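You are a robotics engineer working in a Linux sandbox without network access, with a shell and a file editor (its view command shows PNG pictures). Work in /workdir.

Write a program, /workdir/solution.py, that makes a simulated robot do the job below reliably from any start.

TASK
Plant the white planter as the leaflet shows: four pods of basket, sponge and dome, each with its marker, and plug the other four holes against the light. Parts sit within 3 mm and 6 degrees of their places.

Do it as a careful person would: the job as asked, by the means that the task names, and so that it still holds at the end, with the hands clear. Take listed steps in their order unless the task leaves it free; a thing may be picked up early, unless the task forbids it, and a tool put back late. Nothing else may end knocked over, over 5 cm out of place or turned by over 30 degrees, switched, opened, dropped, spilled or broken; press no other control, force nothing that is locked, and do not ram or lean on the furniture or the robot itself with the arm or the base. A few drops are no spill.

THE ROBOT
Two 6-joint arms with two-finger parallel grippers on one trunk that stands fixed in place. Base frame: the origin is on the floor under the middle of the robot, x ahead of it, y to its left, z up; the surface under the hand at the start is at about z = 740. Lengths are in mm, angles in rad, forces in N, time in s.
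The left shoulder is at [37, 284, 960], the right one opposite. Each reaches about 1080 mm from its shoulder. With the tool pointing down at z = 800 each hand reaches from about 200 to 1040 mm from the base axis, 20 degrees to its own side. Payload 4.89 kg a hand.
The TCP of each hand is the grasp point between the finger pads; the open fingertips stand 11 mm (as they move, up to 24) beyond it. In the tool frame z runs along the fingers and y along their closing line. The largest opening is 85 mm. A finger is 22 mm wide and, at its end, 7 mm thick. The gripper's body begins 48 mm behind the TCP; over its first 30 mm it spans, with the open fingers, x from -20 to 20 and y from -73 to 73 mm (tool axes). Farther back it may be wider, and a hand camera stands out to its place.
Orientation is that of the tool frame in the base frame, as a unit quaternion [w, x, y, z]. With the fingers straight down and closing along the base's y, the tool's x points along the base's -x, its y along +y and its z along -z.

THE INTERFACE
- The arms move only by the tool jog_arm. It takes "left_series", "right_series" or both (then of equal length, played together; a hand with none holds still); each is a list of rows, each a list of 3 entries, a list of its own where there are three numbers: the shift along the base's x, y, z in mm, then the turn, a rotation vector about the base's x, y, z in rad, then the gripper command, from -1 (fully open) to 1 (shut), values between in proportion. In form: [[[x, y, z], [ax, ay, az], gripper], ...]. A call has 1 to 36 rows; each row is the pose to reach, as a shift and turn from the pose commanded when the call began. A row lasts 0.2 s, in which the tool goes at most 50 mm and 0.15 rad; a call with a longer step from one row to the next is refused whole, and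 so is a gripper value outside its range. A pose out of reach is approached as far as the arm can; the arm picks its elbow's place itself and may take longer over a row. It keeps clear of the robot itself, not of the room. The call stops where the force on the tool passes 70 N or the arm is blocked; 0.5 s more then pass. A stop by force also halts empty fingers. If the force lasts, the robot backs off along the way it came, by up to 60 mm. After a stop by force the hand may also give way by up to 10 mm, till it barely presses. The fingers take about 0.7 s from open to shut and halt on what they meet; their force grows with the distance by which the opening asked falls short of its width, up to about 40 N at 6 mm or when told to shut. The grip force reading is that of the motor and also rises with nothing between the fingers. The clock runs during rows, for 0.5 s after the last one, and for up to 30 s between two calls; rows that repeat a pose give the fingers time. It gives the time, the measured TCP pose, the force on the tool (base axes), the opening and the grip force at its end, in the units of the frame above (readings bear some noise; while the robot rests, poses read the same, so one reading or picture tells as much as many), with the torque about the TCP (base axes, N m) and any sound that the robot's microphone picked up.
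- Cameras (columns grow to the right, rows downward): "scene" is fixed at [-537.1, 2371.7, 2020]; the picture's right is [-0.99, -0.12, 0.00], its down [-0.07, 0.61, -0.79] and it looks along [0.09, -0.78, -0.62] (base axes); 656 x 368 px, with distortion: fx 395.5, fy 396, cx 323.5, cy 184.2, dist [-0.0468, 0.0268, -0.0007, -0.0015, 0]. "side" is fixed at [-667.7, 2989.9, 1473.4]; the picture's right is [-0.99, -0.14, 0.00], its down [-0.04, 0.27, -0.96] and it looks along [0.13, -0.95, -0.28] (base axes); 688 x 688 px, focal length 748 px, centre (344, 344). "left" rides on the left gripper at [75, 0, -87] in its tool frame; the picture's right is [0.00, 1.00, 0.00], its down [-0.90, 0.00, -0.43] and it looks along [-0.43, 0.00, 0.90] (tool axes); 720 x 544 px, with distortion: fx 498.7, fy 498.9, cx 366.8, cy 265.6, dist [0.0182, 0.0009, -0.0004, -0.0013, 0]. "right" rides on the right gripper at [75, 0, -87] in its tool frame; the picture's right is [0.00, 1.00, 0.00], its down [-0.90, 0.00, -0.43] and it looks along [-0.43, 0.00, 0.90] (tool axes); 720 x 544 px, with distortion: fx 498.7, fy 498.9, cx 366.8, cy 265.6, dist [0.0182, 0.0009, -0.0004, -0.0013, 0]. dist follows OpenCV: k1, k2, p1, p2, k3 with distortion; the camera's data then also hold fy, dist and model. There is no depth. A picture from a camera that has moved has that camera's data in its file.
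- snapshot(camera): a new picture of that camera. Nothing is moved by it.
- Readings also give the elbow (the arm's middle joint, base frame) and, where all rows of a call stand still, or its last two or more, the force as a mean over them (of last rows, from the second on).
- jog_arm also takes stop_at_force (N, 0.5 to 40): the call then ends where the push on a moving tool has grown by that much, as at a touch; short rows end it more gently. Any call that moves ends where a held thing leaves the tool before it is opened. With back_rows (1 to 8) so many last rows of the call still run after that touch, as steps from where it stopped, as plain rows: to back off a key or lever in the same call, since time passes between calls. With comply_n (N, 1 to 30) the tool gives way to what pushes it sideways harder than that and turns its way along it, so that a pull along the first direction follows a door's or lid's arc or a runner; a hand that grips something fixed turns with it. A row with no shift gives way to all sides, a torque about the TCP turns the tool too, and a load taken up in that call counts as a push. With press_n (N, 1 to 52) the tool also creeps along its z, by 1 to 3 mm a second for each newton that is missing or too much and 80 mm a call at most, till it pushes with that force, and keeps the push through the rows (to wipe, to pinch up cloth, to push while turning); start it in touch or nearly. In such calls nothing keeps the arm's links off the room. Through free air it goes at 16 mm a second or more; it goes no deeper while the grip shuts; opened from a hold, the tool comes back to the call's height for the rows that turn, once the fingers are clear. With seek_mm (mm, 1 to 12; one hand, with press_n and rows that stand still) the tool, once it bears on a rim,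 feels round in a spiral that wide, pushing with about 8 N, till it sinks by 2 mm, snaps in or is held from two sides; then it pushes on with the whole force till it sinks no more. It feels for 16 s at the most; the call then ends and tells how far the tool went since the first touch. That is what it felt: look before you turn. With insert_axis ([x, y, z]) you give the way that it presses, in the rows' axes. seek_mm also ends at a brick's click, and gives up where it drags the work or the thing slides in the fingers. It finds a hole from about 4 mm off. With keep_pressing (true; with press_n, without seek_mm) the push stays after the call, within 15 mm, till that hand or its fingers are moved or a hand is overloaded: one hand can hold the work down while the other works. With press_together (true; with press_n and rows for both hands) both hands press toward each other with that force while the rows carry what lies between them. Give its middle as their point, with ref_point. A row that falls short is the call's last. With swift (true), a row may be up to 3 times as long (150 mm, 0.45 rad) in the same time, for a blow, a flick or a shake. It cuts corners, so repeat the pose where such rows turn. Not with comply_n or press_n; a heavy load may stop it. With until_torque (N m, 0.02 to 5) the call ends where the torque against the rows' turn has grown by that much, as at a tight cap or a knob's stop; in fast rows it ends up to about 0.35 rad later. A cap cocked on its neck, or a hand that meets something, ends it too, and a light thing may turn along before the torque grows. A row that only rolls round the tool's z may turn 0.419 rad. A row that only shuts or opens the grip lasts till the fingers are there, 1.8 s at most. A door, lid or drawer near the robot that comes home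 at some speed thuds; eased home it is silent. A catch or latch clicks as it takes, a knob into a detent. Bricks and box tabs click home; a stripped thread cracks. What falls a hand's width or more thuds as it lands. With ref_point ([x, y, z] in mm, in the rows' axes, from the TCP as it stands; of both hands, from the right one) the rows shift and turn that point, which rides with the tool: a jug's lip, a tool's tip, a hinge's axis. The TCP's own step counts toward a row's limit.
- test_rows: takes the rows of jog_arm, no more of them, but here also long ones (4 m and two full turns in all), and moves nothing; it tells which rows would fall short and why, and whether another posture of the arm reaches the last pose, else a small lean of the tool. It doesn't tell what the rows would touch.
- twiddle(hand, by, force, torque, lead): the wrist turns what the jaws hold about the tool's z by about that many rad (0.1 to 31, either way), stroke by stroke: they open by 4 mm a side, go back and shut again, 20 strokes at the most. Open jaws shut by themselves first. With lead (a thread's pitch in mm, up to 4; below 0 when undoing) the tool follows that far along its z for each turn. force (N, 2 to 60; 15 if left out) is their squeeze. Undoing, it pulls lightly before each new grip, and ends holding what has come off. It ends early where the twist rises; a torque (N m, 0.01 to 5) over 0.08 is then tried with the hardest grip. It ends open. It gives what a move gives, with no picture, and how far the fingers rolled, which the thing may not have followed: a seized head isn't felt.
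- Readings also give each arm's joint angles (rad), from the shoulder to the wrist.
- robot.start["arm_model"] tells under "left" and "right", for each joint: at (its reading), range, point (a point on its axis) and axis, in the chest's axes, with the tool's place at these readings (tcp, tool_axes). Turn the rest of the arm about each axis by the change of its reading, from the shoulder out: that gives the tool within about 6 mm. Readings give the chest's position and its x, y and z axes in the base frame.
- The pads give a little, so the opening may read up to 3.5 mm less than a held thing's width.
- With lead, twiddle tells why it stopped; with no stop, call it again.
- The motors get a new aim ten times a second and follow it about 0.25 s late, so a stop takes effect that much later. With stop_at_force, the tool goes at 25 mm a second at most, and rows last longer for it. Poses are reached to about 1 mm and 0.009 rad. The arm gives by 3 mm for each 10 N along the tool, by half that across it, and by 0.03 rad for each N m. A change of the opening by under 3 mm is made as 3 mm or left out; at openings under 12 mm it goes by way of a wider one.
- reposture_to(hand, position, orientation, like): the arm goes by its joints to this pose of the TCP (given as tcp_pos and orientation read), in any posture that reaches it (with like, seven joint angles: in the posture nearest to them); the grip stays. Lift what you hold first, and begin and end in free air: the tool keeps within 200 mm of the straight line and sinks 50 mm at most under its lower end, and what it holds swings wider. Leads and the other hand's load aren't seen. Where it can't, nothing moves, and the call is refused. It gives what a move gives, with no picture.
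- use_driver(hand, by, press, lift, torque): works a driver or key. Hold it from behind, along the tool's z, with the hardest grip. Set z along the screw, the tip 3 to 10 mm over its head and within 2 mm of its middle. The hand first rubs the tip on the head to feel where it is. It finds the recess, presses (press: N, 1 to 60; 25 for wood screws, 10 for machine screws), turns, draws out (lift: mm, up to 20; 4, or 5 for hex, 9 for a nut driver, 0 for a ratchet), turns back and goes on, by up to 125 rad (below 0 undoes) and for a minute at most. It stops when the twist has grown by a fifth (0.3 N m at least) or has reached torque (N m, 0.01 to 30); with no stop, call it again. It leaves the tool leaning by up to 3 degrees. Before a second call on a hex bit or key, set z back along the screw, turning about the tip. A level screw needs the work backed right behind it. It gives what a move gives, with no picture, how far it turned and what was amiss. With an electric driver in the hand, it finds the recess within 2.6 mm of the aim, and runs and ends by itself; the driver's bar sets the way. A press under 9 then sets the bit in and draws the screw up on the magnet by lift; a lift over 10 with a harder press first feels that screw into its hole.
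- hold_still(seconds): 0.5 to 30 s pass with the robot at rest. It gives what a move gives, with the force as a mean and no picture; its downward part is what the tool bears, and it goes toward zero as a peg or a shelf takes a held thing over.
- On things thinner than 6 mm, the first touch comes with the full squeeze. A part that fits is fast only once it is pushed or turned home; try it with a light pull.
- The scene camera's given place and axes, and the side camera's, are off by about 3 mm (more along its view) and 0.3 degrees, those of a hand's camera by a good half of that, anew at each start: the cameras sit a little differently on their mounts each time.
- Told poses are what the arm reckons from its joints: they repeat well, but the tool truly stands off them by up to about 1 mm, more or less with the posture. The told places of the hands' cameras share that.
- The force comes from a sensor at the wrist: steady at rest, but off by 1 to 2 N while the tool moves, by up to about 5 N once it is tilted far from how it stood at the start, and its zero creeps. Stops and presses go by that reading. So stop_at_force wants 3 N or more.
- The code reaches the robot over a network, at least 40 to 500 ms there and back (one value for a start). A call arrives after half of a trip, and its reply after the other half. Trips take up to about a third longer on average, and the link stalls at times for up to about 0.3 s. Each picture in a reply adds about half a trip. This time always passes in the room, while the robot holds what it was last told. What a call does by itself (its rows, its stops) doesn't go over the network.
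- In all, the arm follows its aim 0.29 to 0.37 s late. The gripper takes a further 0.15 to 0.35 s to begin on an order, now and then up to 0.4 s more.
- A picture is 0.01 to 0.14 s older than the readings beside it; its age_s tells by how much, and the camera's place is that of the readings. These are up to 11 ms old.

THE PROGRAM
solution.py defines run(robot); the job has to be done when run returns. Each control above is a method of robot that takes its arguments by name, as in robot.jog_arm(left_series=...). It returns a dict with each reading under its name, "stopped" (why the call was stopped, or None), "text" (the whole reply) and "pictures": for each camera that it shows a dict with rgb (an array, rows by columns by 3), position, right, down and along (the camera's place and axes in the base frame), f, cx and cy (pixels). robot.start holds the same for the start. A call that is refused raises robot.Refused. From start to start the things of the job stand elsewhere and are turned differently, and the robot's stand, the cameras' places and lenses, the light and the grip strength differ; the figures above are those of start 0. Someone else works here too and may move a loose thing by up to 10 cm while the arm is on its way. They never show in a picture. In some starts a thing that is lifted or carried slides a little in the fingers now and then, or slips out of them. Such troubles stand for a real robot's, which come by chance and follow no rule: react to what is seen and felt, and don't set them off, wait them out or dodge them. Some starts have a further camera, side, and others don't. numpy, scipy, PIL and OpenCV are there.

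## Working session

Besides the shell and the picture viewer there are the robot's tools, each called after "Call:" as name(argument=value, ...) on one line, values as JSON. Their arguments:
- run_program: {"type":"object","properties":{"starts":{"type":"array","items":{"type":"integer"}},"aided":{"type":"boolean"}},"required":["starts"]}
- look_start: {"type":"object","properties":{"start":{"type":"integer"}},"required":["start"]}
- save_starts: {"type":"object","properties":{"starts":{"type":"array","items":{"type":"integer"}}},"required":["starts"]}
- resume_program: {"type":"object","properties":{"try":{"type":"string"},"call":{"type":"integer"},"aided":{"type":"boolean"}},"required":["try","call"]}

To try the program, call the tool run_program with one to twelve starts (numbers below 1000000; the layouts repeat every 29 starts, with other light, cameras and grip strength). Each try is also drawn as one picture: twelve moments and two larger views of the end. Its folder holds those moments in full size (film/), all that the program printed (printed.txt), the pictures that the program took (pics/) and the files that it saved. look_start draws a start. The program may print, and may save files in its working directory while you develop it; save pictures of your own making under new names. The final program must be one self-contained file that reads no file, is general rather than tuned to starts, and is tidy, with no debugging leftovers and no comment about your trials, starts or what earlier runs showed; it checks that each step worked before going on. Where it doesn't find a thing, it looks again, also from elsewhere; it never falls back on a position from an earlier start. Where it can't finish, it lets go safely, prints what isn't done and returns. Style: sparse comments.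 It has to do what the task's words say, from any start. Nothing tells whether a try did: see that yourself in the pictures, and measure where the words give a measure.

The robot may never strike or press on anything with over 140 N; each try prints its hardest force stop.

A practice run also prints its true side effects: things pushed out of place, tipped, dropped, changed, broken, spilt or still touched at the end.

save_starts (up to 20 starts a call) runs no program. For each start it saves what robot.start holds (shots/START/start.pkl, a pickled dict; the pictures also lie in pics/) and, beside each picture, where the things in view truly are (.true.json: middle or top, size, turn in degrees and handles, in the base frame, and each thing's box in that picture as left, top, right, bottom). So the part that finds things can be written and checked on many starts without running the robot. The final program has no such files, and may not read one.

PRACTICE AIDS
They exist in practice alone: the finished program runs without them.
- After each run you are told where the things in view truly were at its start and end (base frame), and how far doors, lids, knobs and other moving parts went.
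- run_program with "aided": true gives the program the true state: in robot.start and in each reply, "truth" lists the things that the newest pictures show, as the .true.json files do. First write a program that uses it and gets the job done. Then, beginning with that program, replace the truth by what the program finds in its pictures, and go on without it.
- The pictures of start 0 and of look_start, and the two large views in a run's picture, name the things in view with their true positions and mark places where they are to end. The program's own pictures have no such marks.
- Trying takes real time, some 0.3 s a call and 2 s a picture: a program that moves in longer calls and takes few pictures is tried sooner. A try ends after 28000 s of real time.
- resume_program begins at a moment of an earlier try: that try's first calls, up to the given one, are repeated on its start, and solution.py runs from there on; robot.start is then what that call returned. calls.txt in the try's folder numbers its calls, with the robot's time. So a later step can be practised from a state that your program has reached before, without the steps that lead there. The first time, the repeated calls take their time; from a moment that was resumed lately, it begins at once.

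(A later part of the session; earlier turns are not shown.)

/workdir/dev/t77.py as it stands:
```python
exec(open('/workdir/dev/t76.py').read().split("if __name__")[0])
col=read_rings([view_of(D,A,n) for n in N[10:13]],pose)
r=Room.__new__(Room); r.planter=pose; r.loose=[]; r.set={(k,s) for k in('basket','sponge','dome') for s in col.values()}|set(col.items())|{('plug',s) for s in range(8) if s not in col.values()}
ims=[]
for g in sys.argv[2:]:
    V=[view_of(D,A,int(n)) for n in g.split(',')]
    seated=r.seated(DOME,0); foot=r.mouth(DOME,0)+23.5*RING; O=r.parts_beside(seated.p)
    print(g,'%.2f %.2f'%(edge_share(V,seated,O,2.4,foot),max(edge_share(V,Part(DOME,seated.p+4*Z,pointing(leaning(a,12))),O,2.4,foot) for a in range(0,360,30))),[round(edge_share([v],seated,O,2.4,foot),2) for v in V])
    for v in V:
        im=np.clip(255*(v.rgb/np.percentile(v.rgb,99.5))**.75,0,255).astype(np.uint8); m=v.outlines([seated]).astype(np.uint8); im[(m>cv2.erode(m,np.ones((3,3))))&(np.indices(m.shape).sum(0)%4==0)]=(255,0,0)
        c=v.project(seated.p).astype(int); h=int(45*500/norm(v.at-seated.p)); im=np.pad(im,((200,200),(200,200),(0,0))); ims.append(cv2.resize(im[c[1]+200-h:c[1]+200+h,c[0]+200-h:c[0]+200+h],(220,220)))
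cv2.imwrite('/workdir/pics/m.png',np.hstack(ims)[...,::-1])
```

```bash
cd /workdir && cmp solution.py solution_final_v4.py && echo same && wc -l solution.py && python dev/t77.py 068_start460 549,551 553,556 558,560,562 2>&1 | tail -20
```

```text
same
2092 solution.py
[495.9  18.  -85.9] 900
549,551 0.78 0.74 [np.float64(0.82), np.float64(0.86)]
553,556 0.64 0.63 [np.float64(0.75), np.float64(0.78)]
558,560,562 0.95 0.63 [np.float64(1.0), np.float64(0.99), np.float64(1.0)]
```

View /workdir/pics/m.png

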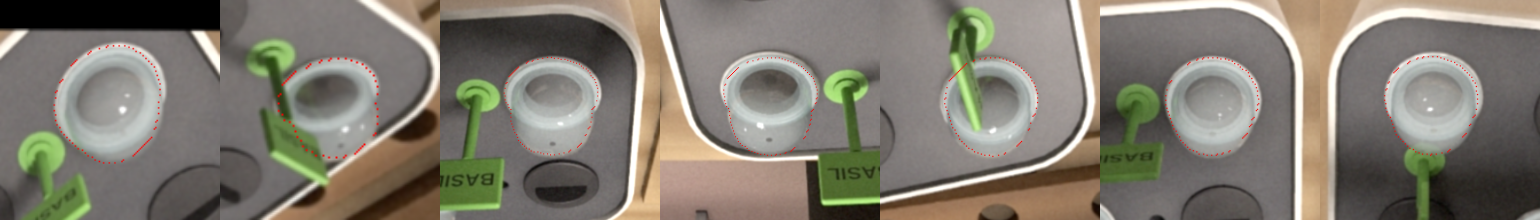

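```bash
cd /workdir && cat dev/t77.py && grep -n "def dome_on" -A48 solution.py
```

```text
exec(open('/workdir/dev/t76.py').read().split("if __name__")[0])
col=read_rings([view_of(D,A,n) for n in N[10:13]],pose)
r=Room.__new__(Room); r.planter=pose; r.loose=[]; r.set={(k,s) for k in('basket','sponge','dome') for s in col.values()}|set(col.items())|{('plug',s) for s in range(8) if s not in col.values()}
ims=[]
for g in sys.argv[2:]:
    V=[view_of(D,A,int(n)) for n in g.split(',')]
    seated=r.seated(DOME,0); foot=r.mouth(DOME,0)+23.5*RING; O=r.parts_beside(seated.p)
    print(g,'%.2f %.2f'%(edge_share(V,seated,O,2.4,foot),max(edge_share(V,Part(DOME,seated.p+4*Z,pointing(leaning(a,12))),O,2.4,foot) for a in range(0,360,30))),[round(edge_share([v],seated,O,2.4,foot),2) for v in V])
    for v in V:
        im=np.clip(255*(v.rgb/np.percentile(v.rgb,99.5))**.75,0,255).astype(np.uint8); m=v.outlines([seated]).astype(np.uint8); im[(m>cv2.erode(m,np.ones((3,3))))&(np.indices(m.shape).sum(0)%4==0)]=(255,0,0)
        c=v.project(seated.p).astype(int); h=int(45*500/norm(v.at-seated.p)); im=np.pad(im,((200,200),(200,200),(0,0))); ims.append(cv2.resize(im[c[1]+200-h:c[1]+200+h,c[0]+200-h:c[0]+200+h],(220,220)))
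cv2.imwrite('/workdir/pics/m.png',np.hstack(ims)[...,::-1])
1036:    def dome_on(self, views, site, wary=0.0):
1037-        """The dome that the views show in the site, or None: cocked on the rim, unless seated fits better by wary."""
1038-        seated = self.seated(DOME, site)
1039-        domes = [seated] + [Part(DOME, seated.p + 4 * Z, pointing(leaning(azimuth, 12)))
1040-                            for azimuth in range(0, 360, 30)]
1041-        foot = self.mouth(DOME, site) + 23.5 * RING
1042-        shares = [edge_share(views, dome, self.parts_beside(seated.p), 2.4, foot) for dome in domes]
1043-        best = np.argmax([shares[0] - wary, *shares[1:]])
1044-        return domes[best] if shares[best] > 0.71 else None
1045-
1046-    def parts_beside(self, spot):
1047-        return [part for part in self.parts() if norm((part.p - spot)[:2]) > 5]
1048-
1049-    def parts(self, but=None):
1050-        in_place = [self.seated(KINDS[name], site) for name, site in sorted(self.set) if name != SPONGE.name]
1051-        return [part for part in self.loose if part is not but] + in_place
1052-
1053-    def planter_corners(self):
1054-        return placed(np.vstack([rounded_box(158.5, 76, 32, z, 12)[0] for z in (TABLE, RIM)]), self.planter)
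1055-
1056-    def leaflet_corners(self):
1057-        ends = [-LEAFLET_HALF_WIDTH, LEAFLET_HALF_WIDTH]
1058-        return placed(np.vstack([leaflet_face(ends, TABLE), leaflet_face(ends, LEAFLET_TOP),
1059-                                 grid(ends, [LEAFLET_HALF_DEPTH], TABLE)]), self.leaflet)
1060-
1061-    def cover(self, view):
1062-        """The pixels that show the planter, the leaflet or what lies beyond the table."""
1063-        return (view.outline(self.planter_corners(), grow=3) | view.outline(self.leaflet_corners(), grow=6)
1064-                | ~view.outline(self.table))
1065-
1066-    def discs(self, view, centres, radius):
1067-        return np.any([view.outline(placed(centre + radius * RING, self.planter)) for centre in centres], axis=0)
1068-
1069-    def bare_deck(self, view, others):
1070-        """The pixels that should show nothing but the plain grey of the deck."""
1071-        deck = view.outline(placed(rounded_box(152, 69.5, 28, DECK, 12)[0], self.planter))
1072-        return deck & ~(view.hidden | view.outlines(others, grow=4) | self.discs(view, HOLES, HOLE_RADIUS + 1.5)
1073-                        | self.discs(view, SLOTS, RING_RADIUS + 1.5))
1074-
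1075-    def evidence(self, view, kind, others=(), high=False):
1076-        """How much each pixel speaks for such a part, NaN where that can't be told; high: above the deck."""
1077-        image, hidden, taken = against_wood(view, kind), self.cover(view), view.outlines(others, grow=2)
1078-        if not high or kind in ROUND:
1079-            return view.seen(image, hidden | taken)
1080-        bare = self.bare_deck(view, others)
1081-        image = np.where(hidden, against_deck(view, kind, bare), image)
1082-        if kind.hue:
1083-            return view.seen(image, self.discs(view, SLOTS, RING_RADIUS + 1.5) | taken & (image < 0.5))
1084-        return view.seen(image, hidden & ~bare | taken)
```

```bash
cd /workdir && wc -l src/*.py && cat src/h_job.py
```

```text
    68 src/a_base.py
   172 src/b_arm.py
   130 src/c_view.py
   204 src/d_fixtures.py
   373 src/e_parts.py
   364 src/f_room.py
   293 src/g_plan.py
   478 src/h_job.py
    93 src/z_dev.py
  2175 total
# ---------------------------------------------------------------- the job

class Job:
    def __init__(self, robot):
        self.left, self.right = Arm(robot, "left"), Arm(robot, "right")
        self.arm, self.room, self.colours = self.left, None, {}
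        self.attempts, self.misses, self.barred, self.unconfirmed = [], [], [], set()
        self.spot, self.planter_in_doubt = None, False

    # -------- moving and looking

    def use(self, arm):
        if arm is not self.arm:
            self.park()
        self.arm = arm

    def use_nearer(self, spot, bias=0):
        """Takes the arm on the spot's side of the planter, the one at work being favoured by the bias."""
        self.use(self.left if spot[1] + bias * self.arm.sign > self.room.planter[1] else self.right)

    def park(self):
        if norm(self.arm.p - self.arm.rest) > 20:
            self.go([(self.arm.rest, upright_tool())])

    def go(self, poses):
        """Moves to the first of these poses that there is a free way to; backs away from what stops it."""
        arm = self.arm
        for p, R in itertools.islice((pose for pose in poses if not self.shunned(*pose)), 25):
            way = route(self.room, arm, p, R)
            if way:
                trail = [(arm.p, arm.R), *way]
                stopped = arm.play(way, settle=2)
                self.check()
                if stopped:
                    self.barred.append((p, R))
                    reached = np.argmin([norm(q - arm.p) + 100 * norm(axes - arm.R) for q, axes in trail])
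                    arm.play(arm.way(arm.p, arm.R, *trail[reached]) + trail[:reached][::-1])
                self.check(stopped)
                return p, R
        arm.slide(np.clip(arm.rest[2] - arm.p[2], 0, 60) * Z, 15, stop_at_force=6)
        raise Setback("there is no free way for the arm")

    def shunned(self, p, R):
        return any(norm(q - p) + 100 * norm(axes - R) < 25 for q, axes in self.barred)

    def check(self, stopped=None):
        arm = self.arm
        if arm.held is not None and not arm.grips():
            kind, self.spot, arm.held = arm.held.kind, arm.carried(arm.at, arm.axes).p, None
            raise Setback(f"the {kind.name} slipped out of the fingers")
        if stopped:
            raise Setback(f"the arm stopped: {stopped}")

    def view(self, target, tilt, distance, **wishes):
        arm = self.arm
        if arm.held is not None:
            self.lay_down()
        if clearance(self.room, arm, [(arm.p, arm.R)], 85, self.room.parts())[0] > 5:
            arm.asked = 85.0
        self.go(viewpoints(self.room, arm, np.array(target, float), tilt, distance, **wishes))
        arm.set_opening(85.0)
        return arm.look()

    def views(self, count, target, tilt, distance, parts):
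        """Looks at the target from so many sides."""
        views = []
        for _ in range(count):
            views.append(self.view(target, tilt, distance, earlier=views, parts=parts))
        return views

    # -------- finding things

    def overview(self, arm, y):
        """Two looks from high above, for which nothing about the table need be known."""
        views = []
        for x, tilt, distance in ((490, 5, 600), (780, 22, 640)):
            pose = arm.viewpoint(np.array([x, y, TABLE]), leaning(180, tilt), distance, above=8)
            arm.play(arm.way(arm.p, arm.R, *pose))
            views.append(arm.look())
        arm.play(arm.way(arm.p, arm.R, arm.rest, upright_tool()))
        return views

    def survey(self, shift):
        views = self.overview(self.right, shift - 280) + self.overview(self.left, 230 - shift)
        pose = find_planter(views)
        if pose is None:
            raise Setback("the planter was not found")
        self.room = Room(views, pose)
        for arm in (self.right, self.left):
            self.use(arm)
            self.calibrate()
            for view in views:
                view.mount(view.arm.mount_error)
            self.scan([view for view in views if view.arm is arm])

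    def calibrate(self):
        """Fixes the planter's pose, and how the camera sits on the hand, from three sides."""
        room = self.room
        views = [self.view(room.deck_middle(), tilt, distance, azimuth=180 + side * self.arm.sign)
                 for side, tilt, distance in ((80, 18, 300), (0, 5, 280), (-80, 18, 300))]
        room.planter, count = fit_mount(views, room.planter)
        if count < 200:
            raise Setback("the planter's holes were not found")
        self.colours = read_rings(views, room.planter)

    def scan(self, views):
        """Finds the board and the loose parts on the side of the arm at work."""
        room, side = self.room, self.arm.sign
        x, y, _ = room.boards[side][1]
        views = views + [self.view((x, y - 20 * side, TABLE + 20), tilt, 470, azimuth=180 + turned * side)
                         for turned, tilt in ((70, 24), (0, 22), (-70, 16))]
        room.find_board(views, side)
        room.find_parts(views, (BASKET, SPONGE) if side > 0 else (DOME, PLUG, *MARKERS), side=side)
        room.align_marker_rack()

    def find_planter_again(self):
        room = self.room
        views = [self.view(room.deck_middle(), 15, 440, azimuth=azimuth) for azimuth in (140, 220)]
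        pose = find_planter(views)
        if pose is not None:
            pose[2] += 180 * round((room.planter[2] - pose[2]) / 180)
            room.planter = pose
            room.refit_planter(views, (8, 4, 2.5, 2), doubt=20)

    def look_around(self, spot, distance=340):
        """Looks for missing parts around the spot; on the deck they may have dropped right into their places."""
        room = self.room
        spot = np.array([spot[0], spot[1], room.level(np.array(spot))])
        views = self.views(3, spot, 26, distance, ())
        room.find_parts(views, room.missing())
        if room.planter_distance(spot + (DECK - spot[2]) * Z) < 40:
            room.refit_planter(views, (4, 2.5, 2), doubt=1)
            room.find_parts(views, room.missing(), high=True)
            for kind in room.missing():
                if kind in ROUND:
                    room.find_by_rims(views, kind, spot)
            for kind in (SPONGE, DOME):
                for site in self.open_sites(kind):
                    if kind in room.missing() and room.in_place(views, kind, site):
                        room.set.add((kind.name, site))

    def search(self, kind, start, reach):
        """Looks over the deck and the table, from the start outward, till such a part turns up."""
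        room = self.room
        (near, right, _), (far, left, _) = room.table.min(axis=0), room.table.max(axis=0)
        spots = grid(np.arange(near + 90, min(far, 1000), 190), np.arange(right + 130, min(left, 700), 190), TABLE)
        spots = [spot for spot in spots if room.leaflet_distance(spot + 20 * Z) > 20 and room.level(spot, 50) < DECK]
        spots += list(placed(grid([-80, 80], [0], DECK), room.planter))
        spots += list(placed(np.vstack([grid([-90, 90], [-125, 125], TABLE), grid([-205, 205], [0], TABLE)]),
                             room.planter))
        lacking = room.lacking(kind)
        for spot in sorted([start, *spots], key=lambda spot: norm((spot - start)[:2]) - 60 * (spot[2] == DECK)):
            if not 0 < lacking <= room.lacking(kind):
                break
            if norm((spot - start)[:2]) < reach:
                with contextlib.suppress(Setback):
                    self.use_nearer(spot, 120)
                    self.look_around(spot, 300)

    def examine(self, part):
        """The part's pose from close by; one that isn't upright is looked at till two fits agree."""
        room, views, images = self.room, [], []
        others, found = room.parts(but=part), part
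        for tilt in (45, 45, 8, 50):
            views.append(self.view(part.p, tilt, 200, earlier=views, parts=others))
            images.append(room.evidence(views[-1], part.kind, others, room.on_deck(part)))
            if len(views) > 1:
                before, found = found, room.fit_closely(views, images, part)
                agreed = norm(found.p - before.p) < 4 and angle(found.axis, before.axis) < 12
                if agreed and found.misfit < 0.25 and (found.tilt < 1 or len(views) > 2):
                    break
        room.loose.remove(part)
        if found.misfit > 0.45:
            room.decoys.append(part)
            raise Setback(f"the {part.kind.name} is no longer where it was")
        room.loose.append(found)
        return found

    # -------- taking a part

    def take(self, part, plan):
        arm, room, grip, R = self.arm, self.room, plan.grip, plan.R
        wedged = grip.ask is None
        if part.kind is DOME:
            arm.set_gap(plan.opening)
        else:
            arm.set_opening(plan.opening)
        self.go([(plan.p - 40 * R[:, 2], R)])
        seen = part if room.on_deck(part) else room.follow(arm.look(), part)
        p = plan.p + seen.p - part.p
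        self.check(arm.home_in(p - 20 * R[:, 2], R, 8))
        if arm.home_in(p, R, 2 if wedged else 3.5, stop_at_force=8 if wedged else 5):
            if norm(arm.at - p) > 6:
                self.planter_in_doubt = room.planter_distance(arm.at) < 80
                raise Setback(f"the hand met something on the way to the {part.kind.name}")
            arm.slide(0.4 * Z, 1)
        if not wedged:
            arm.set_opening(grip.ask)
            if part.kind is DOME:
                arm.nip()
        if not arm.grips() or abs(arm.opening - grip.width) > 7:
            raise Setback(f"the {part.kind.name} was not gripped")
        room.loose.remove(part)
        arm.held = in_hand(seen, arm.at, arm.axes)
        arm.held.p[1] = -grip.height * arm.held.axis[1]
        self.check(arm.play([(arm.p + rise * Z, arm.R) for rise in np.cumsum([1, 2, 3, 4, 5, 6, 8, 10, 10, 6])]))

    def drag(self, part):
        """Draws a part that can't be taken where it lies into the open, with a light press of the fingertips."""
        arm, plan = self.arm, part.cut == -99 and plan_drag(self.room, self.arm, part)
        if not plan:
            raise Setback(f"there is no way to take the {part.kind.name}")
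        p, R, shift = plan
        arm.set_opening(0.0)
        self.go([(p - 50 * R[:, 2], R)])
        arm.home_in(p + 3 * R[:, 2], R, 1.5, stop_at_force=3)
        arm.play([(arm.p + shift * t, arm.R) for t in np.r_[[0] * 4, np.linspace(0, 1, int(norm(shift) / 4) + 2)]],
                 press_n=3, insert_axis=[0, 0, -1])
        arm.slide(-50 * R[:, 2], 10)
        self.room.loose.remove(part)
        self.look_around(part.p + shift, 300)

    def measure_held(self, view, grip):
        """Where the part now sits between the fingers; if it slides, it slides downward."""
        room, (at, axes) = self.room, view.tool
        part = self.arm.carried(at, axes)
        image = room.evidence(view, part.kind, room.parts())
        if part.kind.hue:
            image = np.maximum(image, ramp(np.hypot(view.paler, view.green), 0.18, 0.36))
        patch, swing = [Patch(view, image, part, 160)], axes[:, 1] / 25
        moves = np.array([[*Z, 0, 0, 0], [*np.cross(axes[:, 1], Z), 0, 0, 0], [*axes[:, 1], 0, 0, 0],
                          [*np.cross(swing, -grip.height * part.axis), *swing]])
        found = fit_outline(patch, part, moves, (2.5, 2, 2, 1.2, 0.8, 0.6),
                            stiffness=np.array([0.05, 20, 3, 2 if part.kind.hue else 10]))
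        slid = norm(found.p - part.p) > 2.5 or angle(found.axis, part.axis) > 2
        return in_hand(found if slid and misfit(patch, found) < misfit(patch, part) - 0.02 else part, at, axes)

    # -------- putting it down

    def let_go(self, opening):
        arm = self.arm
        arm.held = None
        arm.set_opening(opening)
        arm.slide(-45 * arm.R[:, 2], 12)

    def lower(self, kind, p, R, entry):
        """Lowers the held part into its hole, feeling for it if need be; tells whether it went in."""
        arm = self.arm
        blocked = arm.home_in(p + (entry + 2) * Z, R, 5, settle=2, stop_at_force=6)
        self.check()
        if blocked:
            return False
        arm.home_in(p - 1.5 * bool(kind.plate) * Z, R, np.clip(entry / 10, 1.5, 4), stop_at_force=4)
        self.check()
        if arm.at[2] - p[2] < (2.5 if kind is PLUG else 0.4 * entry):
            return True
        if not kind.plate:
            return False
        felt = arm.play([(arm.p, arm.R)], settle=2, press_n=8, seek_mm=4, insert_axis=[0, 0, -1])
        self.check()
        return "sank" in (felt or "") and arm.at[2] - p[2] < 12

    def insert(self, grip, sites):
        """Sets the held part in one of the sites; False if that can't be done with this grip."""
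        arm, room, kind = self.arm, self.room, self.arm.held.kind
        for _ in range(3):
            placing = plan_placing(room, arm, arm.held, grip, sites, room.parts())
            if placing:
                self.go(inspection_poses(room, arm, placing.p, placing.R))
                arm.held = self.measure_held(arm.look(), grip)
                placing = plan_placing(room, arm, arm.held, grip, sites, room.parts())
            if not placing:
                return False
            _, site, p, R = placing
            entry = RIM + kind.half - arm.carried(p, R).p[2]
            self.go([(p + (entry + 20) * Z, R)])

            before, view = room.seated(kind, site).p, arm.look()
            self.planter_in_doubt = True
            if room.refit_planter([view], (4, 2.5, 2), doubt=1) < 10:
                raise Setback("the planter is no longer where it was")
            p = p + room.seated(kind, site).p - before
            if kind is DOME:
                in_front = [arm.carried(*view.tool), *room.parts_beside(before)]
                p = p + basket_offset(view, room.mouth(kind, site), view.outlines(in_front, grow=4))
            if self.lower(kind, p, R, entry):
                self.planter_in_doubt = False
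                if kind.plate and not grip.flat:
                    room.loose.append(room.seated(kind, site))
                else:
                    room.set.add((kind.name, site))
                self.let_go(release_opening(grip))
                return True
            self.check(arm.slide((p[2] + entry + 20 - arm.p[2]) * Z, 8))
        self.misses.append((kind.name, site))
        self.spot = before
        raise Setback(f"the {kind.name} did not go into its hole")

    def lay_down(self):
        """Puts the held part on a free spot, from where it can be taken afresh."""
        arm, room = self.arm, self.room
        if clearance(room, arm, [(arm.p, arm.R)], arm.opening, room.parts(), arm.held)[0] < 5:
            self.check(arm.slide(50 * Z, 6))
        p, R = self.go((p + 25 * Z, R) for p, R in resting_poses(room, arm, len(self.attempts)))
        arm.home_in(p - 26 * Z, R, 3, stop_at_force=4)
        room.loose.append(arm.carried(arm.at, arm.axes))
        self.let_go(arm.opening + 14)

    def free_hand(self):
        arm = self.arm
        if arm.held is not None and arm.grips():
            self.lay_down()
        elif clearance(self.room, arm, [(arm.p, arm.R)], arm.opening, self.room.parts())[0] < 15:
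            self.let_go(min(max(arm.asked, arm.opening + 10), 85))
        arm.held = None

    def recover(self, kind):
        """Empties the hand and looks at what may have changed."""
        self.free_hand()
        if self.planter_in_doubt:
            self.planter_in_doubt = False
            self.find_planter_again()
        if self.spot is not None:
            for part in self.room.loose_of(kind):
                if norm(part.p - self.spot) < 25:
                    with contextlib.suppress(Setback):
                        self.examine(part)
            self.search(kind, self.spot, 230)

    # -------- the steps

    def tries_on(self, part):
        return sum(kind is part.kind and norm(spot - part.p) < 25 for kind, spot in self.attempts)

    def awkwardness(self, part):
        return 3 * self.tries_on(part) - 8 * self.room.on_deck(part) + part.tilt / 60 + part.p[0] / 1000

    def bring(self, kind):
        room, sites = self.room, self.open_sites(kind)
        part = min(room.loose_of(kind), key=self.awkwardness)
        tries, self.spot = self.tries_on(part), part.p
        self.attempts.append((kind, part.p))
        self.use_nearer(part.p if tries < 2 or tries % 2 or abs(part.p[1]) > 280 else 2 * room.deck_middle() - part.p)
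        part = self.examine(part)
        site = room.site_of(part, sites)
        if site is None:
            fewest = min(self.misses.count((kind.name, site)) for site in sites)
            sites = [site for site in sites if self.misses.count((kind.name, site)) <= fewest + tries // 2]
            plan = plan_grasp(room, self.arm, part, sites, tries)
            if plan is None:
                return self.drag(part)
            self.take(part, plan)
            may_have_shifted = kind is DOME and room.on_deck(part)
            if plan.site is None or may_have_shifted or not self.insert(plan.grip, sites):
                self.lay_down()
        else:
            room.loose.remove(part)
            room.set.add((kind.name, site))
        self.spot = None

    def fill(self, kind):
        room, troubled, searches = self.room, False, 0
        for _ in range(2 * len(self.open_sites(kind)) + 10):
            try:
                if troubled:
                    troubled = False
                    self.recover(kind)
                if not self.open_sites(kind):
                    break
                if room.loose_of(kind):
                    self.bring(kind)
                elif searches < 2:
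                    self.search(kind, room.deck_middle() if self.spot is None else self.spot, np.inf)
                    searches += kind in room.missing()
            except Setback as setback:
                print("Trying again:", setback)
                troubled = True
        with contextlib.suppress(Setback):
            self.free_hand()

    def inspect(self, kinds):
        """Checks the parts that are set; those found out of place count as loose again. Tells whether there are any."""
        room, amiss = self.room, False
        views = [self.view(room.deck_middle(), 38, 340, azimuth=azimuth) for azimuth in (135, 225)]
        room.refit_planter(views, (4, 2.5, 2), doubt=1)
        for name, site in sorted(room.set):
            kind, seat = KINDS[name], room.mouth(KINDS[name], site)
            if kind not in kinds:
                continue
            self.unconfirmed.discard((name, site))
            if room.in_place(views, kind, site, wary=0.15):
                continue
            close = self.views(2, seat, 20 if kind is SPONGE else 42, 200, room.parts_beside(seat))
            if room.in_place(close, kind, site):
                continue
            room.set.remove((name, site))
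            known, cocked = len(room.loose_of(kind)), kind is DOME and room.dome_on(close, site)
            try:
                if cocked:
                    room.loose.append(cocked)
                else:
                    self.look_around(seat, 240)
            finally:
                if len(room.loose_of(kind)) == known:
                    room.set.add((name, site))
                    self.unconfirmed.add((name, site))
            amiss |= (name, site) not in room.set
        return amiss

    def sites(self, kind):
        """The places for this kind of part."""
        if kind.hue:
            return [self.colours[kind.name]]
        return [site for site in range(8) if (site in self.colours.values()) != (kind is PLUG)]

    def open_sites(self, kind):
        """Those of them that are still empty, and ready for it."""
        under = {SPONGE.name: BASKET, DOME.name: SPONGE}.get(kind.name)
        return [site for site in self.sites(kind)
                if (kind.name, site) not in self.room.set and (not under or (under.name, site) in self.room.set)]

    def step(self, kinds, checked):
        """Sets these kinds of part, then looks the checked kinds over and mends what is amiss."""
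        for kind in kinds:
            self.fill(kind)
        for _ in range(3):
            try:
                if not self.inspect(checked):
                    return
            except Setback as setback:
                print("Looking again:", setback)
            for kind in checked:
                self.fill(kind)

    def plant(self):
        for shift in (0, 110, 200):
            try:
                self.survey(shift)
                break
            except Setback as setback:
                print("Looking again:", setback)
                self.colours = {}
                self.park_blindly()
        if not self.colours:
            print("Not done: nothing is planted, as the planter was not made out")
            return
        for kind in (BASKET, SPONGE, DOME, PLUG):
            self.step([kind], [kind])
        on_top = [DOME, PLUG, *MARKERS]
        self.step(MARKERS, on_top)
        if any(self.open_sites(kind) for kind in KINDS.values()):
            self.step(KINDS.values(), on_top)
        self.finish()

    def park_blindly(self):
        arm = self.arm
        arm.slide(max(arm.rest[2] - arm.p[2], 0) * Z, 30)
        arm.play(arm.way(arm.p, arm.R, arm.rest, upright_tool()))

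    def finish(self):
        arm = self.arm
        if arm.held is not None:
            arm.slide((TABLE - arm.p[2]) * Z, 5, stop_at_force=4)
            self.let_go(arm.opening + 14)
        try:
            self.park()
        except Setback:
            self.park_blindly()
        for kind in KINDS.values():
            for site in self.sites(kind):
                if (kind.name, site) not in self.room.set:
                    print(f"Not done: the {kind.name} at hole {site + 1}")
                elif (kind.name, site) in self.unconfirmed:
                    print(f"Set but not confirmed: the {kind.name} at hole {site + 1}")


def run(robot):
    Job(robot).plant()
```

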